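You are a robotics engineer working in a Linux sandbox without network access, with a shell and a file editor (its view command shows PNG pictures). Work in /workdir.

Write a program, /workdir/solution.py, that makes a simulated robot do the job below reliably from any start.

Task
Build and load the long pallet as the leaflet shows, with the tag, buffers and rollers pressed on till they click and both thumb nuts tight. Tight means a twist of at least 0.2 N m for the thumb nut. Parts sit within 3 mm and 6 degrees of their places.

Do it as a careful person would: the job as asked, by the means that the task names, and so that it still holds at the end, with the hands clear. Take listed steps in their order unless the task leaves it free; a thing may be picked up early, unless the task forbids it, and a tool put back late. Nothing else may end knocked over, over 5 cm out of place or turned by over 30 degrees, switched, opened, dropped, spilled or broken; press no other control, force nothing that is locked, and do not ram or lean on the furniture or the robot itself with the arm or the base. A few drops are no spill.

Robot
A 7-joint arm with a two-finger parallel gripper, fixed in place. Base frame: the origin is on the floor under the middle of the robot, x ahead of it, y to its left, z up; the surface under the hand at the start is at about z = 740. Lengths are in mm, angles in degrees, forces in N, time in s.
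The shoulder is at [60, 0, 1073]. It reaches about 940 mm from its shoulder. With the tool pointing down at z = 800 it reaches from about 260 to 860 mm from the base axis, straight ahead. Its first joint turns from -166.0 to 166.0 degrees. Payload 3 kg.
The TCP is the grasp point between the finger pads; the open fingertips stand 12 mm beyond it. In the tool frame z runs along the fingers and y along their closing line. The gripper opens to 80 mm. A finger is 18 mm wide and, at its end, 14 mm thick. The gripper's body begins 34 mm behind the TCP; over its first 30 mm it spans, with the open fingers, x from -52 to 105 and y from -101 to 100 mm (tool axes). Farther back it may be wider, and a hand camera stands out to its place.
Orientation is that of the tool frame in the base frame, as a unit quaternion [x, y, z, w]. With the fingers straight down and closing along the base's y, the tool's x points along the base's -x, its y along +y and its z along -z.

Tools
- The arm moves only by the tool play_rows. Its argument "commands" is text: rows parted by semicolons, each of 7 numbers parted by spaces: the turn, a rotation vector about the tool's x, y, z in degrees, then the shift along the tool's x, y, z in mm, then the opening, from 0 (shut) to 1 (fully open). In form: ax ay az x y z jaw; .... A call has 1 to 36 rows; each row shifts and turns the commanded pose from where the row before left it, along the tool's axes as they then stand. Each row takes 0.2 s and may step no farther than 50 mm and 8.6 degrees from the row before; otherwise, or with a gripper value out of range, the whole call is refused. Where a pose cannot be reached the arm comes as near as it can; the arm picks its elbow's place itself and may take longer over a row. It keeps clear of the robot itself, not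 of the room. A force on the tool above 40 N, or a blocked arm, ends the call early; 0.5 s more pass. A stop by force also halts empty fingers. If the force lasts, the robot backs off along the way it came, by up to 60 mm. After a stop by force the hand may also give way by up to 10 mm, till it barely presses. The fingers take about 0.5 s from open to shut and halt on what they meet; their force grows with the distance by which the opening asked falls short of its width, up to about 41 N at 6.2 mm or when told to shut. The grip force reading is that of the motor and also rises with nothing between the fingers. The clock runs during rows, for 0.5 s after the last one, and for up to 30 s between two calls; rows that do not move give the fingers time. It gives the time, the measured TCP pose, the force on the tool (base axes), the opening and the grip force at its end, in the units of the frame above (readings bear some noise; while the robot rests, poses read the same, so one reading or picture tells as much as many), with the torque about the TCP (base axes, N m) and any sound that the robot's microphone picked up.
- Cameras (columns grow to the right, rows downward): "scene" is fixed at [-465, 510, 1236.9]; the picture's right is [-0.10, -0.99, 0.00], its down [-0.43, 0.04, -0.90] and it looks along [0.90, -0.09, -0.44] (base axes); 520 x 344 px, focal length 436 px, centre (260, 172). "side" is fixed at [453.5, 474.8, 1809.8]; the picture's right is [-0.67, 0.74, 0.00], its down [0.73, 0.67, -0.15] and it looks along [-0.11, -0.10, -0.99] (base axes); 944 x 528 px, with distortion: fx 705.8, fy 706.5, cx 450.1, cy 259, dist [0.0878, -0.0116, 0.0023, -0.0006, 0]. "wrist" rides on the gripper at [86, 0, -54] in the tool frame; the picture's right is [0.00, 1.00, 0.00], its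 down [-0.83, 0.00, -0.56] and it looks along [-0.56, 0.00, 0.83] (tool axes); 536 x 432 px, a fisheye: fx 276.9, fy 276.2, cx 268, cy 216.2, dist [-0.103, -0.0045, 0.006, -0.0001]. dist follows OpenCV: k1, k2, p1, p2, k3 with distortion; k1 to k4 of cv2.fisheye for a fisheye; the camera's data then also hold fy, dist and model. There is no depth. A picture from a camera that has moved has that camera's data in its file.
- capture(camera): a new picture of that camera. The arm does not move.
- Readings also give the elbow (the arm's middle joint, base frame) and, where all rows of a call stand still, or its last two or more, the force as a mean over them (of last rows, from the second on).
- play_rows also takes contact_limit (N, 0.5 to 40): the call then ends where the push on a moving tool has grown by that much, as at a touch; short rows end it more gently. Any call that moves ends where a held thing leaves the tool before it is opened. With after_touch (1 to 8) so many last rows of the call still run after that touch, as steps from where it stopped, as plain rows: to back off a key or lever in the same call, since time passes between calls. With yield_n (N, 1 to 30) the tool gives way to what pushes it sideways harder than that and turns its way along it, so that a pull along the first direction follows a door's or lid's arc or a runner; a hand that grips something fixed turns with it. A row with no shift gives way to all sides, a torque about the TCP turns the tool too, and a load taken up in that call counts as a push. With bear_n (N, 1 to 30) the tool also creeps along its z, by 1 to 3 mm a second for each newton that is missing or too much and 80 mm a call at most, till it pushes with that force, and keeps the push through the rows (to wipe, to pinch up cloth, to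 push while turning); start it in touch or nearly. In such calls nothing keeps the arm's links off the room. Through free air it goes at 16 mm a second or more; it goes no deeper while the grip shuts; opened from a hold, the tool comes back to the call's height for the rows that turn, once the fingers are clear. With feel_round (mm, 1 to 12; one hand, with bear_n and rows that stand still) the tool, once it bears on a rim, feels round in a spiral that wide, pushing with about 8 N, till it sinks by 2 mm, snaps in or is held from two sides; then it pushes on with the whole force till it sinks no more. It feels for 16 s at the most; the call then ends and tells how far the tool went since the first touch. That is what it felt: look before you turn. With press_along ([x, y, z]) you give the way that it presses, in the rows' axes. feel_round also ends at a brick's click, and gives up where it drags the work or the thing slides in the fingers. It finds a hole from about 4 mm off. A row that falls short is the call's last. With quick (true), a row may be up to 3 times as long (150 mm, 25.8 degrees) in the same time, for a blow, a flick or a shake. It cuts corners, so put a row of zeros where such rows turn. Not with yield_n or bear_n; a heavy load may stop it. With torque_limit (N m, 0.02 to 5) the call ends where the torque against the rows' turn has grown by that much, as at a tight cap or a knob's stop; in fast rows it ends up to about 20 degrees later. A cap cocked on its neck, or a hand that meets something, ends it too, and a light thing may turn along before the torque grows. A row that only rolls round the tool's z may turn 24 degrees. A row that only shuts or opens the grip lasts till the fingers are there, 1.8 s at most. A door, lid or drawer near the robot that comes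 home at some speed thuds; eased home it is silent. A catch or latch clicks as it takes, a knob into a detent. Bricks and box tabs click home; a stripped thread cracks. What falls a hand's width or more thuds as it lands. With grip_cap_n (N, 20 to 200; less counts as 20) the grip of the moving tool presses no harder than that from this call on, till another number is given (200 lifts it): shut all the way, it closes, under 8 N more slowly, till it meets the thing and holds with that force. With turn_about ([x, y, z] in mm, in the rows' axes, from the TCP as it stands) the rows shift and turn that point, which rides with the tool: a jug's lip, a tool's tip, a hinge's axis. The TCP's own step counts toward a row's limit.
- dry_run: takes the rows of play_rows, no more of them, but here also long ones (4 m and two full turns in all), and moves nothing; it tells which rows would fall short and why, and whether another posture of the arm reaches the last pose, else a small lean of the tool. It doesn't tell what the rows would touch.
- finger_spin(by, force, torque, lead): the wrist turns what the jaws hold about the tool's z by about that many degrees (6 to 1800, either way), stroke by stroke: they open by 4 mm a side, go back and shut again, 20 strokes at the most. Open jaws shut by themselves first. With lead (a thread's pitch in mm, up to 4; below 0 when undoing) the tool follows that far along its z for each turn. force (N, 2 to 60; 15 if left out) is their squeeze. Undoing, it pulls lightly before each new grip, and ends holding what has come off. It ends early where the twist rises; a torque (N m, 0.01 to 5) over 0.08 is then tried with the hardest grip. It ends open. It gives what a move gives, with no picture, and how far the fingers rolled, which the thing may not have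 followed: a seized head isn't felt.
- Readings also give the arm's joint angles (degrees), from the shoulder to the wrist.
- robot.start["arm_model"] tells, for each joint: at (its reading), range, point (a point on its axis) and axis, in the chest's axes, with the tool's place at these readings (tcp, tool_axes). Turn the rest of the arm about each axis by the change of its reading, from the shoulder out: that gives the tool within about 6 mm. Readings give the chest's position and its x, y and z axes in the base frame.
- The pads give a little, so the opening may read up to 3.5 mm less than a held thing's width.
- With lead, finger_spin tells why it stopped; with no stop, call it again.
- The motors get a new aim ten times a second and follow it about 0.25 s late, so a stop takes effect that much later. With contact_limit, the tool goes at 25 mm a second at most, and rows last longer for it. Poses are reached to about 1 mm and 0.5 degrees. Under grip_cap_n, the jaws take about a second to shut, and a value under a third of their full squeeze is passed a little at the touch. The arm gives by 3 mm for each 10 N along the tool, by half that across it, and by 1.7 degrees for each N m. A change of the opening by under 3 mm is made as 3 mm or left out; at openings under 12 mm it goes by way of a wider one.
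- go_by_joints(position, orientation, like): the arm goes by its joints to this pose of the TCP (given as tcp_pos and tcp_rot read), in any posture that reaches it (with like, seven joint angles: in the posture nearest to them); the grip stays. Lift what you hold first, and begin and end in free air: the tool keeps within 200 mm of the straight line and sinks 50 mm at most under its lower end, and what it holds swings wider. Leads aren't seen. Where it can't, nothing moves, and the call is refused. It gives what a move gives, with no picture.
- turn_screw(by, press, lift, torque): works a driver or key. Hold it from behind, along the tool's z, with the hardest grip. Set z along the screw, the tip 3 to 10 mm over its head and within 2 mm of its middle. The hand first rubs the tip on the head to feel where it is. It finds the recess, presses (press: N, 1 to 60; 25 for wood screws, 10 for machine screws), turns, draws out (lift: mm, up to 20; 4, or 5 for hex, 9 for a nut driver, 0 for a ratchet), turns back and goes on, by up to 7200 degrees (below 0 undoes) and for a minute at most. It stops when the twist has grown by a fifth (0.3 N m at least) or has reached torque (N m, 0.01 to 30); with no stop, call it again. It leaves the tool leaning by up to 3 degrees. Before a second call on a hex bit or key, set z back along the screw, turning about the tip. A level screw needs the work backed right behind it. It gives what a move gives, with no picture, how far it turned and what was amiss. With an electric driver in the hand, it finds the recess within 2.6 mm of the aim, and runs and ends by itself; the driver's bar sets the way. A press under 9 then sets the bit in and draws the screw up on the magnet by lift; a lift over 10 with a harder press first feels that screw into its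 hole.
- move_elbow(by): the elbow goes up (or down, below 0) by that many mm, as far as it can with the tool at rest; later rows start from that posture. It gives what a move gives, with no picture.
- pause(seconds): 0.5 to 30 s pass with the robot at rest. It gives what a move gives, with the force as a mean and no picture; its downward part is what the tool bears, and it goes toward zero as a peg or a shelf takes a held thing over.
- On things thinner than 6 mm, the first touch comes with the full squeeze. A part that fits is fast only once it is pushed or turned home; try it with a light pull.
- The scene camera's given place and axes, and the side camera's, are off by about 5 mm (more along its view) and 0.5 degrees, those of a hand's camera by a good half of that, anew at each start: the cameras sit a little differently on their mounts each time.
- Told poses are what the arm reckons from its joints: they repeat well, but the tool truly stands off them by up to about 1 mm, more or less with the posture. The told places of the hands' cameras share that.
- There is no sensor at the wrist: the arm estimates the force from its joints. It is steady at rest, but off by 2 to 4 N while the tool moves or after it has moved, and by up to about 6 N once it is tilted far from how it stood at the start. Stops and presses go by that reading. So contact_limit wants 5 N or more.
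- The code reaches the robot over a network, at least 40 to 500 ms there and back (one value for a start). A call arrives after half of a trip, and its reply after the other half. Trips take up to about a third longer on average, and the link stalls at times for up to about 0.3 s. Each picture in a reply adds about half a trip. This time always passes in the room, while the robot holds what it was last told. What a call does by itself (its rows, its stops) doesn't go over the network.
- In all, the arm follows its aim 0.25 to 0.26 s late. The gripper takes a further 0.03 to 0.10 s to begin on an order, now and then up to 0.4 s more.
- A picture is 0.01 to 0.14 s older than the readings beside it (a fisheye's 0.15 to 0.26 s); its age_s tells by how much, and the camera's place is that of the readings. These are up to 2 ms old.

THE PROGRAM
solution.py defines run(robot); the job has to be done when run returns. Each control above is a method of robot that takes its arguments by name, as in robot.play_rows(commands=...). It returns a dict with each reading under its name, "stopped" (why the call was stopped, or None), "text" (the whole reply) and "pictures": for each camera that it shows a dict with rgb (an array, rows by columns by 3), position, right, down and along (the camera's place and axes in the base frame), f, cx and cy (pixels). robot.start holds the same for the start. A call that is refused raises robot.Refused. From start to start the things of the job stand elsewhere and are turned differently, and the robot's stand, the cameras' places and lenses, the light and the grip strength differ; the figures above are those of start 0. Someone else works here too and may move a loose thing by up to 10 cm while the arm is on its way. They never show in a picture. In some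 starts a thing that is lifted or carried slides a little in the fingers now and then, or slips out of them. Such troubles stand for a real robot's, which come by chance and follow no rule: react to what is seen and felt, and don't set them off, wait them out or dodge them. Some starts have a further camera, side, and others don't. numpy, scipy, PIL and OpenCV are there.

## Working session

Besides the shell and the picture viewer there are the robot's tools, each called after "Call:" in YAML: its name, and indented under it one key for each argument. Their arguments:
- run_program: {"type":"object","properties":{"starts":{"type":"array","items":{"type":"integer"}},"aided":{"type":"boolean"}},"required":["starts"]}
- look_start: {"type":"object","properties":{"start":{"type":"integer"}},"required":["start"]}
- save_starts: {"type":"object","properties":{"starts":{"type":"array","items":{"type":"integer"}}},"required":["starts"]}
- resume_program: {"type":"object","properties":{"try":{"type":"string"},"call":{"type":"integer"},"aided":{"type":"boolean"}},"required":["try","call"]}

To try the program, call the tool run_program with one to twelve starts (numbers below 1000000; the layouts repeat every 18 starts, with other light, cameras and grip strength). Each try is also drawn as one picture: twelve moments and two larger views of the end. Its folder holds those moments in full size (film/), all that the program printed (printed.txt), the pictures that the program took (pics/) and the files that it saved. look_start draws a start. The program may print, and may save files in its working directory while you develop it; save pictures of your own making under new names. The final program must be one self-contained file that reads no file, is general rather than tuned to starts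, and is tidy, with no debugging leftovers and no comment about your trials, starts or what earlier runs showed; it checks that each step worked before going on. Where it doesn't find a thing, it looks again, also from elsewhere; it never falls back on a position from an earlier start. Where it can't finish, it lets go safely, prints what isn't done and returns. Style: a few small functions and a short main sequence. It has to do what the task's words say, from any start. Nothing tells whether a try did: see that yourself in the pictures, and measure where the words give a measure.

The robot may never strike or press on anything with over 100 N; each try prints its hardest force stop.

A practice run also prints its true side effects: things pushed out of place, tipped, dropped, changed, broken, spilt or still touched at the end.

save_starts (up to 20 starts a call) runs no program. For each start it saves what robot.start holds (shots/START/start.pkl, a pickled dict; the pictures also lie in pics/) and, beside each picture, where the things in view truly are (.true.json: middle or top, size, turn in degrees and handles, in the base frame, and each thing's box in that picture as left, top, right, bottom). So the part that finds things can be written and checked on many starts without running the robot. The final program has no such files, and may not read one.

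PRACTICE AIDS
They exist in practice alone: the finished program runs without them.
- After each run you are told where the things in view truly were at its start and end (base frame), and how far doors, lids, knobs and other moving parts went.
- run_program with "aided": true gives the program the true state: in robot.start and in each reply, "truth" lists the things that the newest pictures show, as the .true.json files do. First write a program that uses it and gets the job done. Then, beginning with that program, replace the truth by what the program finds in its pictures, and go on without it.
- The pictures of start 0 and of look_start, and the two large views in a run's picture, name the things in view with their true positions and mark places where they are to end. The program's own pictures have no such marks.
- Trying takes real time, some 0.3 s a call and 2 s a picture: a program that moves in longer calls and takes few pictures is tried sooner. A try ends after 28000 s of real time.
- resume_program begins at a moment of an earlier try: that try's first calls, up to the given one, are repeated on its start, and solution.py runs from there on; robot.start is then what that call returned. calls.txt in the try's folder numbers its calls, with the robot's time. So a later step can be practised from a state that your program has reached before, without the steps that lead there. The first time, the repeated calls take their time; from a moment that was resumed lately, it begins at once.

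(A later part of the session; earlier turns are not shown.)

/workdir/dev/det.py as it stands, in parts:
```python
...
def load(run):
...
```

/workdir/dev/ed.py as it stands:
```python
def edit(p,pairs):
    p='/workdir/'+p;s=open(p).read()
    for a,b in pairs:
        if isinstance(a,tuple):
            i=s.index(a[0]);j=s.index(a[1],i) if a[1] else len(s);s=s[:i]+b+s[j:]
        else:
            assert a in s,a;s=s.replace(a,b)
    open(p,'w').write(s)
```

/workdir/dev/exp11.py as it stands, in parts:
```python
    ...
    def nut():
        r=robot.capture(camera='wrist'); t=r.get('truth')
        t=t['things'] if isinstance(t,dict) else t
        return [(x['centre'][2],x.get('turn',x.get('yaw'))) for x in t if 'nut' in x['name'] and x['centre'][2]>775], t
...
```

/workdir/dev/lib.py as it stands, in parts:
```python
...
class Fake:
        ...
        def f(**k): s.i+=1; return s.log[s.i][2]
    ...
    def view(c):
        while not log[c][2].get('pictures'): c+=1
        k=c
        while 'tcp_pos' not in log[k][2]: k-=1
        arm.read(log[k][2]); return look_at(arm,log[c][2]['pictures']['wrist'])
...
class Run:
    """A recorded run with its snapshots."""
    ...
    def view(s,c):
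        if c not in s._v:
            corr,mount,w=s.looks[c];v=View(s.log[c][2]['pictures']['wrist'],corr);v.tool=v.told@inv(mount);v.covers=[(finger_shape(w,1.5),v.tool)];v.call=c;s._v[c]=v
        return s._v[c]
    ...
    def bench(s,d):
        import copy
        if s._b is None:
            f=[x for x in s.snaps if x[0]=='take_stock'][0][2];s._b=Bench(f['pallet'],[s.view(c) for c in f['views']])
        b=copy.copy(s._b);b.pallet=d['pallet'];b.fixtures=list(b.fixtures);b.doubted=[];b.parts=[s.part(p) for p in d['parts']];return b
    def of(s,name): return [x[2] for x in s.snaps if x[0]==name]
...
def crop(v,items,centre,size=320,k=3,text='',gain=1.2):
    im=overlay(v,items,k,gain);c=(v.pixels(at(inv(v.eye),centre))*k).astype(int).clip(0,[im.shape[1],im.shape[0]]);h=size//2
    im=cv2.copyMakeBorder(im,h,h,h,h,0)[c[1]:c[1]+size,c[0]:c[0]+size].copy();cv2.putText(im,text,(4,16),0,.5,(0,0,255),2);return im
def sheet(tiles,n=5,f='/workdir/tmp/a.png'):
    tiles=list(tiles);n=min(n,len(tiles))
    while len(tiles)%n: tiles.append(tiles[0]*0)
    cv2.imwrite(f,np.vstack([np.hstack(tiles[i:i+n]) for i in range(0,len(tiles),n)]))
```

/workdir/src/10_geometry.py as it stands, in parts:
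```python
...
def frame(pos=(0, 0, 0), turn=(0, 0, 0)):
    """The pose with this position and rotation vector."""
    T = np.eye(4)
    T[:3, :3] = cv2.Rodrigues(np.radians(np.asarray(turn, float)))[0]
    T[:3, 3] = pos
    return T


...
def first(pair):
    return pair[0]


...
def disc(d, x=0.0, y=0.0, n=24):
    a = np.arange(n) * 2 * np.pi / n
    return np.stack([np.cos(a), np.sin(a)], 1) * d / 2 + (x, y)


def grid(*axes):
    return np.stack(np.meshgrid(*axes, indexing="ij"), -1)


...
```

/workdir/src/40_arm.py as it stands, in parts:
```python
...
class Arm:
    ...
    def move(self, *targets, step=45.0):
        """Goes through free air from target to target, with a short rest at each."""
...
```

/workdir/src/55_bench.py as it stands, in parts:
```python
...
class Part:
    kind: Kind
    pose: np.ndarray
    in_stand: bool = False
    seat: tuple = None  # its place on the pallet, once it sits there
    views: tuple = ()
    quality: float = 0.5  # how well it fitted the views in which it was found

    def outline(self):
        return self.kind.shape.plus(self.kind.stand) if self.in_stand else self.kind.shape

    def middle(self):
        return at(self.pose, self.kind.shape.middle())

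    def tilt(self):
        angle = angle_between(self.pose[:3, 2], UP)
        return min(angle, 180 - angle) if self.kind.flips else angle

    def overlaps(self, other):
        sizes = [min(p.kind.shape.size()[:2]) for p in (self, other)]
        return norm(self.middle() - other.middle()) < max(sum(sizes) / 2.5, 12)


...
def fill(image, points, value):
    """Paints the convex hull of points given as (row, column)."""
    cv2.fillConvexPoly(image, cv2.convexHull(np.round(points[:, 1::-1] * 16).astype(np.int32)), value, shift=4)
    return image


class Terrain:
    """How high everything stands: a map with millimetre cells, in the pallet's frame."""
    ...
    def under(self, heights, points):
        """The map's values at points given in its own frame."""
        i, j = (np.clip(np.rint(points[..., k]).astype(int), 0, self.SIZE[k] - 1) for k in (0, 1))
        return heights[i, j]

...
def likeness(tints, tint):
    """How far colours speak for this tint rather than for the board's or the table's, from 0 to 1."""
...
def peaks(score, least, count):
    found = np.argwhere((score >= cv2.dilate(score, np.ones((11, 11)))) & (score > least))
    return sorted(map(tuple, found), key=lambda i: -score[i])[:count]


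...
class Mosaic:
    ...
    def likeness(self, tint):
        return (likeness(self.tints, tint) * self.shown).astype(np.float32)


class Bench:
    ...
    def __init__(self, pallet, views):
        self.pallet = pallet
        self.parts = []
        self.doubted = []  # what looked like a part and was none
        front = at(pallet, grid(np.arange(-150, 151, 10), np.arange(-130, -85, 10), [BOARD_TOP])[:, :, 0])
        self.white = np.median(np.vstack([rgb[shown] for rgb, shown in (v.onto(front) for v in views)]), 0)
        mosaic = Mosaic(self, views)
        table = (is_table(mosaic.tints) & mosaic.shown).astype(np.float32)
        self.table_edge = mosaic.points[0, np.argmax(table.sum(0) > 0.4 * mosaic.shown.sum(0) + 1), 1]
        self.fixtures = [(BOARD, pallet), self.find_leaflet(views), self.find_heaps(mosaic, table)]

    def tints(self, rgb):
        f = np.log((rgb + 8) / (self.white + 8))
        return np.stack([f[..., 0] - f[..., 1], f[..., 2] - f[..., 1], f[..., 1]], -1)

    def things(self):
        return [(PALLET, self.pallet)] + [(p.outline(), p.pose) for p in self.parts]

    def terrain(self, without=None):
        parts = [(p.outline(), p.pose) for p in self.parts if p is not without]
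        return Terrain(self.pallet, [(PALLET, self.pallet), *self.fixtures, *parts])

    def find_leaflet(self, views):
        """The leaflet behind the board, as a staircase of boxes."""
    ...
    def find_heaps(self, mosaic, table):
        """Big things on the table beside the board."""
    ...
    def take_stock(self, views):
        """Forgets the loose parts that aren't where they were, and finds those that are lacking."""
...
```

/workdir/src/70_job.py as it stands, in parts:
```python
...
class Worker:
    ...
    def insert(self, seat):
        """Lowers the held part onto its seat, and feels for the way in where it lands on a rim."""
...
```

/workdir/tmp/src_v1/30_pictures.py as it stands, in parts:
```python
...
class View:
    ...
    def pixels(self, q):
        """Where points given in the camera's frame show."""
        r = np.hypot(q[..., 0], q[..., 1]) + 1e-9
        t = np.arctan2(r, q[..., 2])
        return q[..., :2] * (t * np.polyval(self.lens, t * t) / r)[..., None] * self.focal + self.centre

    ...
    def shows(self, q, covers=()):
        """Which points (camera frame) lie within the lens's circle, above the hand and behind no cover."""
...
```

Call:
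resume_program:
  try: "015_start51"
  call: 312
  aided: true

```text
start 51: the program ran to its end; ended at 725 s after 70 calls; force stops 0; side effects: twin nut is still touched; picture: runs/016_start51/film.png
truly, at the start (base frame, mm): dowel pin middle [607.0, 331.0, 765.0], turned -45.0 degrees; nest block middle [385.0, 725.0, 756.0], turned -43.0 degrees; terminal strip middle [272.0, 549.0, 756.0], turned -66.0 degrees; dowel pin middle [646.0, 292.0, 765.0], turned -45.0 degrees; nest block middle [334.0, 674.0, 756.0], turned -47.0 degrees; terminal strip middle [177.0, 623.0, 756.0], turned 118.0 degrees; sensor flag middle [643.0, 198.0, 768.0], turned -45.0 degrees; corner roller middle [693.0, 417.0, 755.0], turned -45.0 degrees; corner roller middle [561.0, 312.0, 755.0], turned 114.0 degrees; corner roller middle [624.0, 360.0, 755.0], turned 69.0 degrees; corner roller middle [677.0, 313.0, 755.0], turned -85.0 degrees; end buffer middle [519.0, 339.0, 757.0], turned 137.0 degrees; thumb nut middle [774.0, 301.0, 756.0], turned -48.0 degrees; end buffer middle [617.0, 271.0, 757.0], turned -121.0 degrees; thumb nut middle [593.0, 149.0, 748.0], turned 170.0 degrees; data tag middle [692.0, 246.0, 758.0], turned -45.0 degrees
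truly, at the end (base frame, mm): dowel pin middle [452.0, 526.0, 773.0], turned -23.0 degrees; nest block middle [496.0, 482.0, 774.0], turned -45.0 degrees; terminal strip middle [272.0, 549.0, 756.0], turned -66.0 degrees; dowel pin middle [493.0, 567.0, 773.0], turned -19.0 degrees; nest block middle [537.0, 522.0, 774.0], turned -45.0 degrees; terminal strip middle [178.0, 623.0, 756.0], turned 118.0 degrees; sensor flag middle [445.0, 488.0, 785.0], turned -45.0 degrees; corner roller middle [400.0, 547.0, 775.0], turned -12.0 degrees; corner roller middle [471.0, 618.0, 775.0], turned 136.0 degrees; corner roller middle [561.0, 386.0, 775.0], turned 78.0 degrees; corner roller middle [632.0, 457.0, 775.0], turned -58.0 degrees; end buffer middle [602.0, 416.0, 775.0], turned 135.0 degrees; thumb nut middle [580.0, 479.0, 785.0], turned -46.0 degrees; end buffer middle [430.0, 588.0, 775.0], turned -45.0 degrees; thumb nut middle [593.0, 149.0, 748.0], turned 170.0 degrees; data tag middle [450.0, 569.0, 767.0], turned 8.0 degrees
-0.9, 0.2] w 25.2 g 31.4  [(785.0, -44.0)]
roll q7 -50.1 tz 0.07 F [2.6, -0.8, -0.6] w 25.2 g 30.7  [(785.0, -44.0)]
roll q7 -48.2 tz 0.01 F [0.9, 0.1, -1.3] w 25.2 g 31.2  [(785.0, -44.0)]
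roll q7 -46.2 tz 0.01 F [1.7, 2.5, -1.1] w 24.8 g 30.9  [(785.0, -44.0)]
roll q7 -44.6 tz 0.08 F [-0.4, -0.8, 1.2] w 24.8 g 31.5  [(785.0, -44.0)]
roll q7 -42.8 tz -0.01 F [2.0, 0.4, 0.9] w 24.8 g 30.5  [(785.0, -44.0)]
roll q7 -40.9 tz -0.05 F [-0.8, -0.3, -1.0] w 24.8 g 31.2  [(785.0, -44.0)]
open q7 -40.9 tz 0.02 F [-0.6, -0.3, -1.5] w 35.6 g 0.0  [(785.0, -44.0)]
grip q7 -40.8 tz -0.08 F [0.1, 0.6, -1.5] w 24.8 g 31.2  
lim q7 -36.1 tz 0.01 F [-1.2, -1.1, 3.0] w 24.5 g 31.5 stopped in row 6: the torque grew by the amount asked; the c [(785.0, -44.0)]
open q7 -36.2 tz 0.01 F [-0.4, -0.3, 2.7] w 35.6 g 0.0  
grip q7 -36.2 tz 0.06 F [-0.7, -1.1, 3.5] w 24.5 g 30.9  
lim q7 -35.1 tz 0.04 F [-0.1, 0.7, 0.3] w 24.5 g 30.7 stopped in row 3: the torque grew by the amount asked; the c [(785.0, -44.0)]
open q7 -35.2 tz 0.06 F [0.0, 0.9, 0.3] w 35.6 g 0.0  
grip q7 -35.2 tz 0.12 F [-0.6, 0.3, 0.6] w 24.5 g 31.1  
undo q7 -36.9 tz -0.08 F [2.5, 0.3, -1.3] w 24.5 g 30.7  [(785.0, -44.0)]
undo q7 -38.6 tz -0.09 F [2.0, 0.5, 0.9] w 24.5 g 31.3  [(785.0, -44.0)]
undo q7 -40.6 tz -0.02 F [-0.1, -0.2, 0.3] w 24.5 g 31.1  [(785.0, -42.0)]
undo q7 -58.6 tz -0.02 F [-0.3, 0.7, -0.4] w 24.5 g 30.9  [(785.0, -23.0)]
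undo q7 -76.9 tz -0.05 F [0.3, -0.6, 0.4] w 24.5 g 31.4  [(786.0, -2.0)]
undo q7 -95.1 tz 0.0 F [0.1, 0.9, -0.4] w 24.5 g 31.1  [(786.0, 18.0)]
undo q7 -113.4 tz 0.03 F [-0.1, 0.3, 0.6] w 24.5 g 31.5  [(786.0, 38.0)]
redo q7 -104.4 tz -0.08 F [1.6, 0.9, -1.1] w 24.5 g 30.5  [(786.0, 28.0)]
redo q7 -95.2 tz 0.0 F [0.8, -0.4, 0.5] w 24.5 g 31.3  [(786.0, 18.0)]
redo q7 -86.1 tz 0.04 F [-0.1, -0.7, 1.6] w 24.5 g 30.9  [(786.0, 8.0)]
redo q7 -77.1 tz 0.07 F [1.2, -0.5, 0.1] w 24.5 g 31.5  [(786.0, -2.0)]
redo q7 -68.1 tz -0.06 F [0.9, 1.8, 0.3] w 24.5 g 31.2  [(786.0, -12.0)]
redo q7 -59.1 tz -0.01 F [-1.5, -2.1, 0.1] w 24.5 g 31.2  [(785.0, -22.0)]
redo q7 -50.0 tz 0.14 F [-1.0, -0.4, 1.1] w 24.5 g 30.7  [(785.0, -32.0)]
redo q7 -41.1 tz 0.11 F [0.5, 2.1, -0.1] w 24.5 g 31.1  [(785.0, -40.0)]
redo q7 -32.5 tz 0.12 F [1.0, 0.1, -1.6] w 24.8 g 31.4  [(785.0, -46.0)]
redo q7 -23.0 tz 0.02 F [1.8, 0.7, -0.5] w 25.2 g 30.7  [(785.0, -46.0)]
redo q7 -13.9 tz -0.1 F [0.2, 1.8, -1.3] w 24.8 g 30.6  [(785.0, -46.0)]
redo q7 -5.4 tz 0.24 F [-0.9, -1.4, 0.0] w 24.8 g 31.1  [(785.0, -46.0)]
```

```bash
cd /workdir; head -8 runs/016_start51/printed.txt | cut -c1-600; python3 - <<'EOF'
import pickle
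log=pickle.load(open(f'/workdir/runs/015_start51/log.pkl','rb'))
import numpy as np
tz=[r['wrist_torque'] for n,k,r in log[:290] if 'wrist_torque' in r]
print(np.mean(tz,0),np.std(tz,0))
EOF
```

```text
[{'name': 'thumb nut', 'centre': [580.0, 479.0, 785.0], 'size': [26.0, 26.0, 16.0], 'yaw': -44.0, 'tilt': 0, 'foot_top_z': [777.0, 793.0]}]
back q7 -55.1 tz 0.04 F [1.2, -0.7, 1.0] w 39.6 g 0.1  [(785.0, -44.0)]
grip q7 -55.1 tz 0.1 F [0.3, -2.2, 2.6] w 25.2 g 30.7  [(785.0, -44.0)]
roll q7 -53.6 tz 0.18 F [0.9, -0.9, 1.1] w 25.2 g 31.1  [(785.0, -44.0)]
roll q7 -52.0 tz 0.15 F [-0.4, -0.9, 0.2] w 25.2 g 31.4  [(785.0, -44.0)]
roll q7 -50.1 tz 0.07 F [2.6, -0.8, -0.6] w 25.2 g 30.7  [(785.0, -44.0)]
roll q7 -48.2 tz 0.01 F [0.9, 0.1, -1.3] w 25.2 g 31.2  [(785.0, -44.0)]
roll q7 -46.2 tz 0.01 F [1.7, 2.5, -1.1] w 24.8 g 30.9  [(785.0, -44.0)]
[-0.01091346  0.10581731  0.0475    ] [0.11583158 0.11717962 0.06854603]
```

```bash
cd /workdir
grep -vE '^ #' runs/015_start47/notes.txt | sed -n '/slipped/,$p' | cut -c1-260 | head -24; echo; grep -vE '^ #' runs/015_start38/notes.txt | sed -n '/did not close/,$p' | cut -c1-260 | grep -A14 -E 'did not close|slipped' | head -40
```

```text
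TROUBLE in line_up the part slipped out of the fingers
recovered
STOCK thu(337,13)0.82 thu(304,65)0.81 dow(185,-56)0.65 nes(-170,-82)0.62 fla(304,-125)0.63 rol(155,33)0.61 ora(-249,-75)0.58 nes(-249,65)0.56 dow(240,-57)0.52 blu(-79,-184)0.46/9 rol(45,-159)0.34
plan roller (-114, -50, 2) cost 0.0 lean 0 wound -4 open 36 at [  45.  -159.   -10.2] tilt 0
examined [-0.77  1.1  -1.91] tilt 6
plan roller (-114, -50, 2) cost 0.5 lean 6 wound 31 open 36 at [  43.7 -158.8  -12.1] tilt 6
examined None
TROUBLE in approach it was not where it had been seen
recovered
STOCK thu(337,12)0.82 thu(304,64)0.81 dow(185,-56)0.65 nes(-170,-82)0.62 fla(305,-125)0.63 rol(154,33)0.61 ora(-249,-75)0.58 nes(-249,65)0.56 dow(240,-56)0.52 blu(-79,-184)0.46/9 rol(-23,-162)0.50/89
plan roller (-114, -50, 2) cost 0.6 lean 0 wound -111 open 36 at [154.9  33.1 -10.2] tilt 0
examined [ 0.73 -0.41  0.  ] tilt 0
plan roller (-114, -50, 2) cost 0.2 lean 0 wound -116 open 36 at [155.8  33.3 -10.2] tilt 0
sight pallet [-0.24 -0.02 -0.  ]
lined [-0.5 -0.7 19.3] lean 0
I roller push6 [-0.8 -0.4  0.8]
I roller push22 [-0.8 -0.2 -0.4]
TROUBLE in choose no way was found to take it
recovered
STOCK thu(338,13)0.82 thu(305,64)0.81 dow(185,-56)0.65 nes(-170,-83)0.62 fla(305,-125)0.63 ora(-249,-75)0.58 nes(-249,65)0.56 dow(240,-57)0.52 blu(-79,-183)0.46/10 rol(-20,-163)0.54/89
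TROUBLE in choose no way was found to take it
recovered
STOCK thu(338,12)0.82 thu(306,64)0.81 dow(185,-57)0.65 nes(-170,-82)0.62 fla(305,-125)0.63 ora(-248,-74)0.58 nes(-249,65)0.56 dow(240,-57)0.52 blu(-79,-184)0.46/9 rol(8,-162)0.55/89
plan roller MOVE cost 3.9 lean 19 wound 132 open 36 at [   8.4 -162.5   -6.2] tilt 89

TROUBLE in pick the fingers did not close on it
recovered
STOCK buf(205,-150)0.78 buf(173,1)0.75 rol(7,94)0.72 thu(295,95)0.70 fla(305,-125)0.67 thu(382,-10)0.64 ora(-200,-75)0.61 nes(-249,-6)0.60 nes(-249,65)0.57 rol(227,25)0.55 rol(240,64)0.55 blu(-271,-183)0.53/7 dow(185,-57)0.52 dow(240,-57)0.51 rol(197,-94)0.50 
plan tag (-94, 0, -8) cost 0.1 lean 0 wound -15 open 34 at [ 283.3 -107.7   -6.8] tilt 0
examined [-0.2   0.26 -0.  ] tilt 0
plan tag (-94, 0, -8) cost 0.0 lean 0 wound -14 open 34 at [ 282.9 -107.6   -6.9] tilt 0
sight pallet [0.11 0.43 0.24]
lined [ 0.4  0.2 11. ] lean 0
I tag push6 [-0.1 -0.5 -0.6]
I tag push8 [-0.3 -0.4 -0.6]
sits tag
PRESS tag 28 clicks 1
plan buffer (-122, 0, 0) cost 1.0 lean 5 wound -11 open 50 at [ 205.3 -150.5   -8.2] tilt 0
examined [-0.11  0.46 -0.  ] tilt 0
plan buffer (-122, 0, 0) cost 0.6 lean 5 wound -10 open 50 at [ 204.9 -150.3   -8.2] tilt 0
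--
TROUBLE in line_up the part slipped out of the fingers
recovered
STOCK thu(295,94)0.70 thu(382,-11)0.64 ora(-201,-75)0.61 nes(-250,-6)0.60 nes(-250,65)0.57 blu(-272,-187)0.53/7 dow(185,-57)0.52 dow(240,-57)0.51 LACKS 
TROUBLE in approach it was not found
recovered
STOCK thu(295,95)0.70 thu(382,-11)0.64 ora(-200,-75)0.61 nes(-249,-6)0.60 nes(-249,66)0.57 blu(-270,-184)0.53/7 dow(185,-57)0.52 dow(240,-57)0.51 LACKS 
TROUBLE in approach it was not found
recovered
STOCK thu(295,95)0.70 thu(382,-10)0.64 ora(-200,-75)0.61 nes(-250,-6)0.60 nes(-250,66)0.57 blu(-271,-184)0.53/7 dow(185,-57)0.52 dow(240,-57)0.51 fla(133,-43)0.31/90
TROUBLE in choose no way was found to take it
recovered
STOCK thu(294,95)0.70 thu(381,-11)0.64 ora(-200,-75)0.61 nes(-249,-6)0.60 nes(-250,65)0.57 blu(-271,-184)0.53/7 dow(185,-57)0.52 dow(239,-57)0.51 LACKS 
TROUBLE in approach it was not found
recovered
STOCK thu(295,95)0.70 thu(382,-10)0.64 ora(-200,-75)0.61 nes(-249,-6)0.60 nes(-249,66)0.57 blu(-270,-184)0.53/7 dow(185,-57)0.52 dow(240,-57)0.51 fla(-25,-63)0.28/92
```

```bash
cd /workdir && for s in 49 40 45 50; do echo == $s; grep -vE '^ #' runs/015_start$s/notes.txt | grep -B4 -A3 TROUBLE | cut -c1-240 | head -22; done; grep -B3 'TROUBLE in approach the arm' runs/015_start40/notes.txt | cut -c1-330
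```

```text
== 49
recovered
STOCK thu(332,69)0.80 ora(-250,-74)0.61 thu(303,-182)0.81/90 nes(-236,86)0.57 nes(-228,13)0.56 blu(-78,-188)0.52/11 dow(-34,-160)0.45
plan dowel (-62, -29, -10) cost 0.1 lean 0 wound -7 open 22 at [ -34.1 -160.7   -0.2] tilt 0
examined None
TROUBLE in approach it was not where it had been seen
recovered
STOCK thu(332,68)0.80 ora(-250,-75)0.61 thu(304,-183)0.81/89 nes(-236,85)0.57 nes(-228,12)0.56 blu(-79,-189)0.52/11 dow(-30,-161)0.46
plan dowel (-62, -29, -10) cost 0.0 lean 0 wound -46 open 22 at [ -30.2 -161.    -0.2] tilt 0
examined None
TROUBLE in approach it was not where it had been seen
recovered
STOCK thu(332,68)0.80 ora(-249,-74)0.61 thu(304,-183)0.81/89 nes(-236,85)0.57 nes(-228,12)0.56 blu(-79,-189)0.52/10 dow(-213,148)0.35/89
TROUBLE in choose no way was found to take it
recovered
STOCK thu(332,69)0.80 ora(-249,-74)0.61 thu(304,-182)0.81/89 nes(-235,85)0.57 nes(-228,12)0.56 blu(-79,-190)0.52/10 dow(-155,14)0.53/89
TROUBLE in choose no way was found to take it
recovered
STOCK thu(332,68)0.80 ora(-249,-75)0.61 thu(304,-183)0.81/89 nes(-236,85)0.57 nes(-227,12)0.56 blu(-79,-189)0.52/10 dow(-30,-159)0.52/89
TROUBLE in choose no way was found to take it
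recovered
STOCK thu(332,68)0.80 ora(-249,-75)0.61 thu(304,-183)0.81/89 nes(-236,85)0.57 nes(-228,12)0.56 blu(-79,-189)0.52/11 dow(26,-158)0.59/89
TROUBLE in choose no way was found to take it
== 40
I dowel push6 [-0.9  0.4  8.5]
I dowel FEEL2 [ 0.   0.7 -2.3]
sits dowel
plan nest block (0, 29, 0) cost 1.6 lean 9 wound 10 open 52 at [-250.    -7.    -9.2] tilt 0
TROUBLE in approach the arm did not get through (it fell short)
recovered
STOCK thu(347,55)0.84 ora(-249,-74)0.65 nes(-249,-6)0.62 nes(-249,65)0.55 blu(-149,-174)0.54/10 thu(326,-183)0.72/89
plan nest block (0, 29, 0) cost 1.3 lean 9 wound 10 open 52 at [-249.7   -6.5   -9.2] tilt 0
== 45
I nest block push6 [ 0.4 -0.5 25.2]
I nest block FEEL2 [-0.6  0.2  0. ]
recovered
STOCK thu(287,50)0.84 thu(402,-124)0.81 ora(-298,-134)0.61 blu(-139,-183)0.41/7 LACKS 
TROUBLE in approach it was not found
recovered
STOCK thu(286,50)0.84 thu(402,-124)0.81 ora(-298,-133)0.61 blu(-139,-183)0.41/7 nes(0,-28)0.36
plan nest block (0, -29, 0) cost 5.7 lean 0 wound 37 open 42 at [  0.5 -28.5   8. ] tilt 0
== 50
sight pallet [-0.28 -0.3   0.5 ]
lined [ 0.6  0.  27.6] lean 14
I nest block push6 [ 0.4 -0.5 -0.2]
sits nest block
TROUBLE in choose no way was found to take it
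recovered
STOCK thu(314,98)0.80 thu(335,-5)0.76 ora(-292,-192)0.64 blu(-176,-154)0.57 nes(-249,66)0.56
plan nest block MOVE cost 7.8 lean 45 wound 110 open 47 at [-249.9   66.    -9.2] tilt 0
 #254 dry_ 5  t None None F None w None  {'every row is in reach': ''}
plan nest block (0, 29, 0) cost 1.6 lean 9 wound 10 open 52 at [-250.    -7.    -9.2] tilt 0
 #255 play 15  t 427.9 [223.8, 777.3, 792.9] F [-0.3, -0.7, -0.1] w 51.9  
TROUBLE in approach the arm did not get through (it fell short)
```

```bash
cd /workdir && for s in 49; do echo == $s; grep -vE '^ #' runs/015_start$s/notes.txt | sed -n '/^plan flag/,/^STOCK/p' | cut -c1-240 | head -32; done; echo == 45;  grep -vE '^ #' runs/015_start45/notes.txt | sed -n '/^plan nest/,/^plan thumb/p' | cut -c1-200 | head -50; echo == 38; grep -B9 -A1 'did not close' runs/015_start38/notes.txt | cut -c1-200; python3 - <<'EOF'
import pickle
log=pickle.load(open(f'/workdir/runs/015_start40/log.pkl','rb'))
print(log[255][2]['text']); print(log[253][2].get('joint angles'),log[255][1]['commands'][-300:])
EOF
```

```text
== 49
plan flag (-40, -60, 0) cost 1.0 lean 0 wound 66 open 19 at [ 305.2 -125.3    2.5] tilt 0
examined [ 0.55 -0.1   0.  ] tilt 0
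plan flag (-40, -60, 0) cost 0.0 lean 0 wound 66 open 19 at [ 305.6 -124.9    2.5] tilt 0
sight pallet [0.12 0.21 0.29]
lined [-0.1 -0.  12.1] lean 0
I flag push6 [0.1 0.1 0. ]
sits flag
plan dowel (-62, 29, -10) cost 0.0 lean 0 wound -55 open 22 at [240.4 -57.1  -0.2] tilt 0
examined [-0.4  -0.01 -0.  ] tilt 0
plan dowel (-62, 29, -10) cost 0.0 lean 0 wound -59 open 22 at [240.1 -57.4  -0.2] tilt 0
sight pallet [0.01 0.19 0.  ]
lined [-0.4 -0.3 12.6] lean 0
I dowel push6 [0.  0.1 0.7]
sits dowel
plan dowel (-62, -29, -10) cost 0.0 lean 0 wound -57 open 22 at [185.5 -57.2  -0.2] tilt 0
examined [-0.42  0.3   0.  ] tilt 0
plan dowel (-62, -29, -10) cost 0.0 lean 0 wound -62 open 22 at [185.  -57.2  -0.2] tilt 0
sight pallet [-0.16 -0.18  0.5 ]
lined [ 0.4  0.5 13.7] lean 0
I dowel push6 [-0.2  0.2  8.5]
I dowel FEEL2 [ 0.1 -0.  -2.1]
recovered
STOCK thu(332,69)0.80 ora(-250,-74)0.61 thu(303,-182)0.81/90 nes(-236,86)0.57 nes(-228,13)0.56 blu(-78,-188)0.52/11 dow(-34,-160)0.45
== 45
plan nest block (0, 29, 0) cost 0.3 lean 4 wound -73 open 52 at [-213.9  -50.8   -9.2] tilt 0
examined [ 0.82  0.32 -0.  ] tilt 0
plan nest block (0, 29, 0) cost 0.3 lean 0 wound -73 open 52 at [-213.6  -50.    -9.2] tilt 0
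sight pallet [-0.12 -0.07  0.17]
lined [-0.2  0.1 27.7] lean 0
I nest block push6 [-0.7 -0.5 -0.2]
sits nest block
plan nest block MOVE cost 3.8 lean 30 wound -66 open 47 at [-250.1   64.7   -9.2] tilt 0
examined [ 0.36  0.41 -1.24] tilt 0
plan nest block MOVE cost 3.7 lean 30 wound -66 open 47 at [-250.1   65.2  -10.4] tilt 0
SET DOWN at [-241.3  -30.1  -10.2]
plan nest block (0, -29, 0) cost 0.7 lean 0 wound 19 open 52 at [-241.3  -30.1  -10.2] tilt 0
examined [-0.08  0.13  1.06] tilt 0
plan nest block (0, -29, 0) cost 0.0 lean 0 wound 19 open 52 at [-241.5  -30.1   -9.2] tilt 0
sight pallet [-0.01  0.49 -0.18]
lined [-0.5  0.2 28.2] lean 0
I nest block push6 [ 0.4 -0.5 25.2]
I nest block FEEL2 [-0.6  0.2  0. ]
recovered
STOCK thu(287,50)0.84 thu(402,-124)0.81 ora(-298,-134)0.61 blu(-139,-183)0.41/7 LACKS 
TROUBLE in approach it was not found
recovered
STOCK thu(286,50)0.84 thu(402,-124)0.81 ora(-298,-133)0.61 blu(-139,-183)0.41/7 nes(0,-28)0.36
plan nest block (0, -29, 0) cost 5.7 lean 0 wound 37 open 42 at [  0.5 -28.5   8. ] tilt 0
examined [-0.82  0.49  0.  ] tilt 0
plan nest block (0, -29, 0) cost 5.0 lean 0 wound 37 open 42 at [ -0.4 -28.7   8. ] tilt 0
sight pallet [-0.17  0.39  0.13]
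lined [-0.7 -0.4 28.3] lean 0
I nest block push6 [-0.3 -0.1  0.2]
sits nest block
plan thumb nut (62, 29, 20.5) cost 1.6 lean 0 wound -45 open 40 at [ 402.  -124.   -17.2] tilt 0
== 38
 #37 dry_ 4  t None None F None w None  {'every row is in reach': ''}
plan tag (-94, 0, -8) cost 0.1 lean 2 wound -22 open 34 at [304.9 -56.9  -7.8] tilt 2
 #38 play 3  t 89.7 [548.6, 317.9, 791.4] F [0.6, -1.0, -0.7] w 33.7  
 #39 play 2  t 90.9 [549.7, 317.7, 791.7] F [0.8, -0.4, -0.8] w 33.7  
 #40 play 2  t 92.0 [549.7, 317.8, 791.8] F [0.8, -0.5, -0.8] w 33.7  
 #41 play 2  t 93.2 [548.5, 318.0, 791.7] F [0.5, -0.7, -0.1] w 33.7  
 #42 play 5 contact_limit=8 t 95.0 [550.0, 317.1, 770.3] F [0.4, -0.5, -0.7] w 33.7  
 #43 play 2  t 96.4 [549.9, 317.0, 770.2] F [0.5, -0.4, -0.6] w 0.0  
 #44 play 2  t 97.8 [549.9, 317.0, 770.2] F [0.5, -0.4, -0.7] w 34.1  
TROUBLE in pick the fingers did not close on it
 #45 play 4  t 99.5 [548.4, 318.1, 804.9] F [1.0, -0.7, -1.6] w 34.1  
t: 427.9
tcp_pos: [223.8, 777.3, 792.9]
tcp_rot: [0.916, -0.391, -0.085, -0.03]
force: [-0.3, -0.7, -0.1]
wrist_torque: [0.03, 0.07, -0.1]
gripper_width: 51.9
grip_force: 0.0
joint angles: [58.6, 70.4, 32.3, 56.8, -25.6, 54.6, -49.5]
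elbow: [189.9, 296.8, 1112.9]
joints allow a turn about the tool's z of: [180.0, -170.0]
chest position: [-0.1, 0.2, 1073.0]
chest axes: [[1.0, 0.0, 0.0], [0.0, 1.0, 0.0], [0.0, 0.0, 1.0]]
None .2669 -15.0302 3.9257 3.8218 0.6500; -1.1158 -0.8320 -7.2514 -15.3443 1.9269 4.0943 0.6500; -1.2211 -0.8320 -7.2344 -15.3986 -0.1034 4.3356 0.6500; 0.0000 0.0000 0.0000 -0.0000 0.0000 0.0000 0.6500; 0.0000 -0.0000 0.0000 3.0691 0.0001 17.4102 0.6500; 0.0000 0.0000 0.0000 0.0000 0.0000 -0.0000 0.6500
```

```bash
cd /workdir && grep -B4 -A8 'dowel FEEL2' runs/015_start49/notes.txt | cut -c1-330 | head -14;  grep -B2 -A4 'block FEEL2' runs/015_start45/notes.txt | cut -c1-330; grep -B2 -A4 'dowel FEEL2' runs/015_start40/notes.txt | cut -c1-330; grep -h '^I ' runs/015_start*/notes.txt | awk '{n=$2; if($3=="nut"||$3=="block"){k=$4}else{k=$3}; c[n" "k]++} END{for(x in c) print x,c[x]}' | sort
```

```text
lined [ 0.4  0.5 13.7] lean 0
 #227 play 13 contact_limit=6 t 425.5 [416.0, 561.1, 794.7] F [-2.0, -2.7, -0.5] w 6.9 row 6: changed by as much as was asked 
I dowel push6 [-0.2  0.2  8.5]
 #228 play 3 bear_n=8.0 feel_round=2 press_along=[-0.  0.  1.] t 443.7 [416.0, 560.8, 784.1] F [2.8, -0.1, 8.8] w 6.9  {'went': [-0.5, -0.5, -2.2]}
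I dowel FEEL2 [ 0.1 -0.  -2.1]
 #229 play 2  t 445.7 [415.8, 560.9, 784.2] F [-0.7, 1.2, 0.2] w 12.9  
 #230 play 4  t 447.4 [412.4, 560.7, 814.0] F [-2.6, -0.7, -2.1] w 12.9  
 #231 play 4  t 449.2 [413.0, 560.5, 848.9] F [-1.7, 0.2, -1.6] w 12.9  
recovered
 #232 play 10  t 452.4 [636.0, 267.2, 936.2] F [-1.9, -1.0, 0.0] w 79.9  
 #233 play 2  t 453.8 [635.9, 267.4, 936.2] F [-1.9, -1.3, 0.1] w 79.9  
 #234 capture
 #235 play 5  t 456.4 [535.6, 366.1, 936.0] F [-1.4, 0.8, -1.3] w 79.9  
I nest block push6 [ 0.4 -0.5 25.2]
 #293 play 3 bear_n=8.0 feel_round=2 press_along=[-0.    0.01  1.  ] t 451.7 [495.8, 552.6, 779.8] F [7.0, -3.2, 4.3] w 37.8  {'went': [-0.7, 0.2, -0.7]}
I nest block FEEL2 [-0.6  0.2  0. ]
 #294 play 2  t 453.3 [495.8, 552.4, 779.8] F [-0.6, -1.6, -1.1] w 43.6  
 #295 play 4  t 454.8 [491.5, 554.0, 810.3] F [0.7, -0.3, 0.5] w 43.6  
 #296 play 4  t 456.2 [491.5, 553.8, 846.5] F [-0.1, -1.1, -0.7] w 43.6  
recovered
I dowel push6 [-0.9  0.4  8.5]
 #248 play 3 bear_n=8.0 feel_round=2 press_along=[-0.  0.  1.] t 418.8 [345.2, 632.1, 785.0] F [2.7, 1.1, 8.9] w 7.1  {'went': [-0.8, -0.5, -2.7]}
I dowel FEEL2 [ 0.   0.7 -2.3]
 #249 play 2  t 420.5 [345.3, 632.0, 785.0] F [-0.3, 1.9, 0.6] w 13.1  
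 #250 play 4  t 422.1 [342.8, 632.0, 815.5] F [-1.0, -0.1, 0.2] w 13.1  
 #251 capture
 #252 play 2  t 423.4 [337.3, 623.7, 832.2] F [-0.6, 0.2, -0.2] w 79.7  
buffer FEEL2 5
buffer push22 19
buffer push6 24
dowel FEEL2 5
dowel push6 20
flag FEEL2 2
flag push6 10
nest FEEL2 1
nest push6 19
roller FEEL2 10
roller push22 37
roller push6 47
tag FEEL2 3
tag push6 12
tag push8 12
thumb FEEL2 1
thumb push6 10
```

```bash
cd /workdir && cat > dev/t1.py <<'EOF'
import sys; sys.path.insert(0,'/workdir/dev')
from lib import *
tiles=[]
for name,pos in (('015_start38',(317,535,767)),('015_start47',(418,476,772))):
    R=Run(name);S=R.of('take_stock');d=S[2 if '38' in name else 1];print(at(inv(d['pallet']),pos))
    for D in (S[0],d):
        V=sorted([R.view(c) for c in D['views']],key=lambda v:norm(v.eye[:3,3]-pos))[:2]
        for v in V: tiles.append(crop(v,[],np.array(pos,float),330,3,str(v.call)))
sheet(tiles,4)
EOF
python3 dev/t1.py
```

```text
[-14.06 -66.9    0.49]
[-50.69 -37.97   5.93]
```

View /workdir/tmp/a.png

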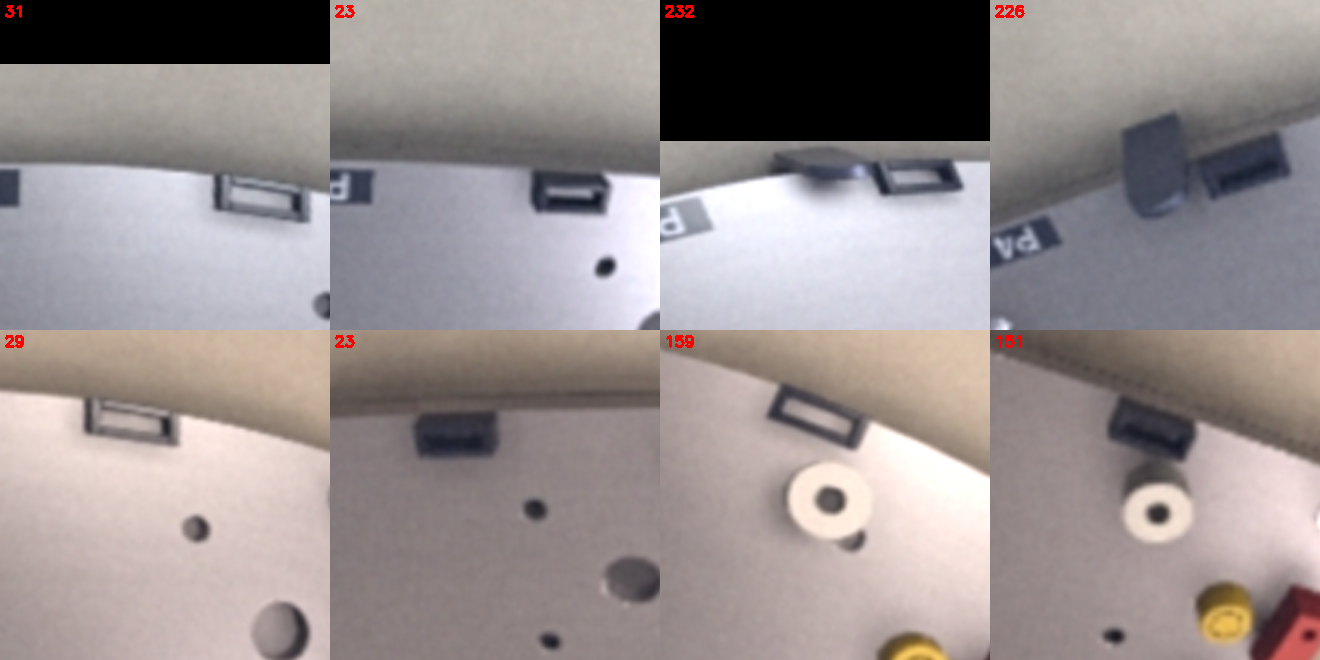

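```bash
cd /workdir
cat > dev/t2.py <<'EOF'
import sys; sys.path.insert(0,'/workdir/dev')
from lib import *
def novelty(v,ref,pallet):
    pts=at(pallet,grid(np.arange(-500,501,25),np.arange(-250,151,25),[-10])[:,:,0].reshape(-1,3))
    q=at(inv(v.eye),pts);ok=v.shows(q)
    A=cv2.estimateAffine2D(ref.pixels(at(inv(ref.eye),pts[ok])),v.pixels(q[ok]))[0]
    old,new=np.log(cv2.warpAffine(ref.rgb,A,v.rgb.shape[1::-1],borderMode=cv2.BORDER_REPLICATE)+8),np.log(v.rgb+8)
    g=np.median((new-old)[50:380,80:450].reshape(-1,3),0);print(A.ravel(),g);new-=g
    k=np.ones((3,3))
    return np.maximum(new-cv2.dilate(old,k),cv2.erode(old,k)-new).max(2)
tiles=[]
for name in ('015_start38','015_start47'):
    R=Run(name);S=R.of('take_stock');d=S[3]
    for k in (2,3,6):
        v,ref=R.view(d['views'][k]),R.view(S[0]['views'][k])
        tiles.append(cv2.resize(cv2.cvtColor((novelty(v,ref,d['pallet']).clip(0,.3)/.3*255).astype(np.uint8),cv2.COLOR_GRAY2BGR),None,fx=.8,fy=.8,interpolation=cv2.INTER_AREA))
sheet(tiles,3)
EOF
python3 dev/t2.py
```

```text
[ 1.    0.   -0.45 -0.    1.   -0.92] [0.04 0.04 0.04]
[ 1.    0.   -0.72 -0.    1.   -2.2 ] [0.19 0.19 0.19]
[ 1.    0.    0.43 -0.    1.   -1.45] [0.07 0.07 0.07]
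[ 1.   -0.    0.23 -0.    1.    0.11] [0.12 0.12 0.12]
[ 1.   -0.    0.12 -0.    0.99  1.33] [-0.1 -0.1 -0.1]
[ 1.    0.   -1.09 -0.    1.   -0.01] [-0.03 -0.03 -0.03]
```

View /workdir/tmp/a.png

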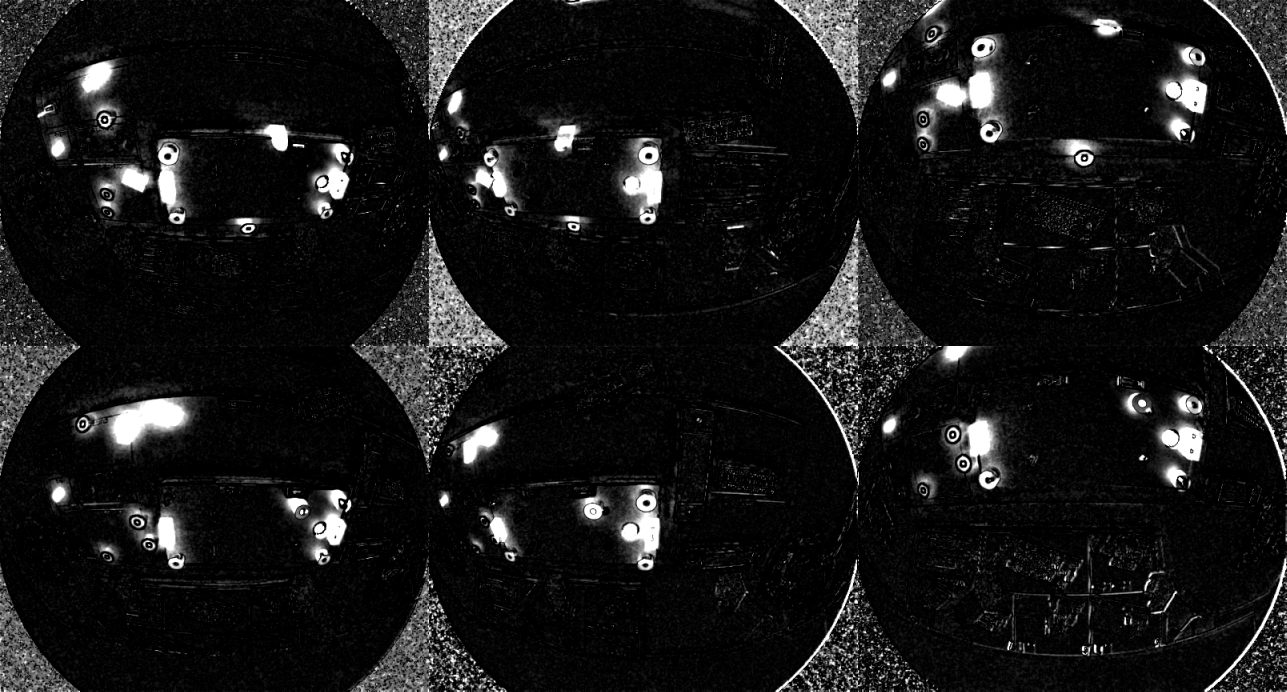

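```bash
cd /workdir && cp -r src tmp/src_v2 && cat > src/57_lost.py <<'EOF'


# ---------------------------------------------------------------- finding a part that fell or was moved

def novelty(view, earlier, pallet):
    """How much each pixel differs from an earlier view from the same place, from 0 to 1."""
    points = at(pallet, grid(np.arange(-500, 501, 25), np.arange(-250, 151, 25), [-10]).reshape(-1, 3))
    points = points[view.shows(at(inv(view.eye), points))]
    warp, _ = cv2.estimateAffine2D(*(v.pixels(at(inv(v.eye), points)) for v in (earlier, view)))
    old = np.log(cv2.warpAffine(earlier.rgb, warp, view.rgb.shape[1::-1], borderMode=cv2.BORDER_REPLICATE) + 8)
    new = np.log(view.rgb + 8)
    new -= np.median((new - old)[50:380, 80:450], (0, 1))
    change = np.maximum(new - cv2.dilate(old, None), cv2.erode(old, None) - new).max(2)
    return np.clip((change - 0.03) / 0.2, 0, 1)


def silhouettes(view, parts, margin):
    """The pixels that the parts take up, with a margin in mm."""
    mask = np.zeros(view.rgb.shape[:2], np.uint8)
    for part in parts:
        points = at(inv(view.eye) @ part.pose, part.outline().edges[:, :3])
        fill(mask, view.pixels(points[:, None] + np.c_[disc(2 * margin, n=8), np.zeros(8)]).reshape(-1, 2)[:, ::-1], 1)
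    return mask > 0


class Changes:
    """Where the bench looks other than at first, as a part of that kind would make it, and no known part does."""

    def __init__(self, bench, views, kind):
        self.bench, self.views, self.kind, self.terrain, self.maps = bench, views, kind, bench.terrain(), []
        for view, earlier in zip(views, bench.first_views):
            known = silhouettes(view, bench.first_parts, 7) | silhouettes(view, bench.parts, 3)
            if np.hypot(*kind.tint[:2]) > 0.3:
                like = likeness(bench.tints(view.rgb), kind.tint)
                layers = like * np.maximum(novelty(view, earlier, bench.pallet), known), np.ones_like(like)
            else:
                layers = novelty(view, earlier, bench.pallet) * ~known, 1.0 - known
            self.maps.append(np.dstack(layers).astype(np.float32))

    def amount(self, points):
        """How far the views agree that something new is at each of a sheet of points in the pallet's frame."""
        total = 0
        for view, layers in zip(self.views, self.maps):
            q = at(inv(view.eye) @ self.bench.pallet, points)
            px = view.pixels(q).astype(np.float32)
            total = total + cv2.remap(layers, px, None, cv2.INTER_LINEAR) * view.shows(q)[..., None]
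        return total[..., 0] / (total[..., 1] + 0.7)

    def tops(self, points):
        return self.terrain.under(self.terrain.near, points[..., :2] - Terrain.CORNER)

    def spots(self):
        """Where the part may lie, in the pallet's frame, the likeliest first."""
        points = grid(np.arange(-560.0, 560, 2), np.arange(self.bench.table_edge, 200, 2), [0])[:, :, 0]
        points[..., 2] = self.tops(points) + min(self.kind.shape.size()) / 2
        score = cv2.GaussianBlur(self.amount(points), (0, 0), np.median(self.kind.shape.size()) / 6)
        return [points[i] for i in peaks(score, 0.15, 4)]

    def poses(self, spot, count=48):
        """Poses near the spot in which the part fills what has changed, each found by a random climb."""
        shape, random = self.kind.shape, np.random.default_rng(0)
        reach = norm(shape.size()) / 2
        cell = max(1.5, reach / 25)
        across = np.arange(-1.6 * reach - 8, 1.6 * reach + 8, cell)
        points = grid(spot[0] + across, spot[1] + across, np.arange(TABLE_TOP - 3, 55, cell))
        amounts = self.amount(points.reshape(len(across), -1, 3)).reshape(points.shape[:3])
        amounts[points[..., 2] < self.tops(points) - 1] = -0.3
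        skin = random.choice(shape.skin(3), 120) - shape.middle()

        def best(turns, places):
            p = skin @ turns.swapaxes(-1, -2) + places[..., None, :]
            cells = np.rint((p - points[0, 0, 0]) / cell).astype(int).clip(0, np.array(amounts.shape) - 1)
            afloat = np.maximum((p[..., 2] - self.tops(p)).min(-1) - 2, 0)
            k = (amounts[tuple(np.moveaxis(cells, -1, 0))].mean(-1) - afloat / 30).argmax(1)
            return turns[range(count), k], places[range(count), k]

        def turned(vectors):
            return Rotation.from_rotvec(vectors.reshape(-1, 3), degrees=True).as_matrix().reshape(*vectors.shape, 3)

        rests = random.choice([(0, 0, 0), *self.kind.rests], (count, 1)) + random.normal(0, 1, (count, 150, 3)) * random.choice([2, 25], (count, 1, 1))
        turns, places = best(turned(random.uniform(0, 360, (count, 150, 1)) * UP) @ turned(rests),
                             spot + random.normal(0, reach / 4, (count, 150, 3)).clip(-2 * reach, 2 * reach) * (1, 1, 0.6))
        for size in np.geomspace(1, 0.15, 10):
            jolts = size * random.normal(0, 1, (2, count, 30, 3)) * (np.arange(30) > 0)[:, None]
            turns, places = best(turned(jolts[0] * 150 / reach) @ turns[:, None], jolts[1] * 3 + places[:, None])
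        poses = np.tile(np.eye(4), (count, 1, 1))
        poses[:, :3, :3], poses[:, :3, 3] = turns, places - turns @ shape.middle()
        return self.bench.pallet @ poses

    def filling(self, pose):
        return self.amount(at(inv(self.bench.pallet) @ pose, self.kind.shape.skin(4))[None]).mean()

    def identify(self, spot, close):
        """The part as it lies at the spot, by the close views of it, or None."""
        shape, covers = self.kind.shape, self.bench.things()
        fits = [fit(close, shape, pose, (4, 4, 4, 15, 15, 15), (10, 7, 5, 3, 2), covers) for pose in self.poses(spot)]
        best = [pose for pose, _ in sorted(fits, key=lambda f: -f[1])[:4]]
        flip = frame(shape.middle(), OVER) @ frame(-shape.middle())
        fits = [fit(close, shape, pose @ turn, (2, 2, 2, 8, 8, 8), covers=covers) for pose in best for turn in (np.eye(4), flip)]
        self.fits = fits
        pose, quality = max(fits, key=lambda f: f[1])
        return Part(self.kind, pose, views=tuple(close), quality=quality, fallen=True) if quality > 0.3 else None
EOF
python3 - <<'EOF'
import sys; sys.path.insert(0,'dev')
from ed import edit
edit('src/55_bench.py',[('''    quality: float = 0.5  # how well it fitted the views in which it was found
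''','''    quality: float = 0.5  # how well it fitted the views in which it was found
    fallen: bool = False  # it may lie anyhow, not just flat on the ground
'''),('''        self.fixtures = [(BOARD, pallet), self.find_leaflet(views), self.find_heaps(mosaic, table)]
''','''        self.fixtures = [(BOARD, pallet), self.find_leaflet(views), self.find_heaps(mosaic, table)]
        self.first_views, self.first_parts = views, []
''')])
EOF
cat > dev/t3.py <<'EOF'
import sys; sys.path.insert(0,'/workdir/dev')
from lib import *
tiles=[]
for name,kind in (('015_start38',FLAG),('015_start47',ROLLER)):
    R=Run(name);S=R.of('take_stock');d=S[3];b=R.bench(d)
    b0=R.bench(S[0]);b0.take_stock(b0.first_views);b.first_parts=b0.parts
    b.parts=[p for p in b.parts if p.kind is not kind or p.seat]
    V=[R.view(c) for c in d['views']];t0=time.time();C=Changes(b,V,kind);sp=C.spots();print(sp,time.time()-t0)
    close=sorted([R.view(c) for D in S[2:5] for c in D['views']],key=lambda v:norm(v.eye[:3,3]-at(b.pallet,sp[0])))[:4]
    t0=time.time();P=C.poses(sp[0]);print(time.time()-t0,np.round([C.filling(p) for p in P],2))
    t0=time.time();p=C.identify(sp[0],close);print(time.time()-t0,p.quality,p.tilt(),p.middle(),[round(f[1],2) for f in C.fits])
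    for v in close: tiles.append(crop(v,[(kind.shape,p.pose)],p.middle(),240,4))
sheet(tiles,4)
EOF
python3 dev/t3.py
```

```text
[array([-14. , -68. , -14.7]), array([-104. ,  -20. ,    2.5]), array([-98. ,  36. ,   2.5]), array([ 222. , -164. ,  -14.7])] 0.8026726245880127
1.1331629753112793 [0.64 0.36 0.62 0.71 0.61 0.72 0.5  0.43 0.59 0.72 0.64 0.65 0.64 0.69 0.69 0.64 0.57 0.48 0.59 0.69 0.6  0.39 0.6  0.66 0.39 0.37 0.55 0.63 0.73 0.47 0.71 0.44 0.63 0.39 0.52 0.64 0.39 0.63 0.57
 0.38 0.62 0.63 0.62 0.69 0.54 0.41 0.73 0.64]
3.6237850189208984 0.6997534691245751 18.98720542853229 [316.35 534.11 768.48] [0.7, 0.6, 0.7, 0.6, 0.7, 0.6, 0.7, 0.6]
[array([-44., -40.,   7.]), array([-102.,  -22.,    7.]), array([ 184. , -146. ,  -10.2]), array([ 132. , -136. ,  -10.2])] 0.6015257835388184
0.651057243347168 [0.6  0.63 0.61 0.63 0.61 0.63 0.63 0.65 0.63 0.63 0.62 0.6  0.6  0.62 0.62 0.59 0.64 0.63 0.59 0.64 0.58 0.59 0.62 0.63 0.62 0.64 0.63 0.6  0.59 0.61 0.63 0.63 0.59 0.61 0.64 0.6  0.61 0.59 0.63
 0.63 0.59 0.62 0.63 0.63 0.63 0.61 0.64 0.61]
2.614098310470581 0.8101143314969579 4.022345341595849 [418.43 476.86 772.73] [0.81, 0.81, 0.79, 0.79, 0.8, 0.8, 0.79, 0.79]
```

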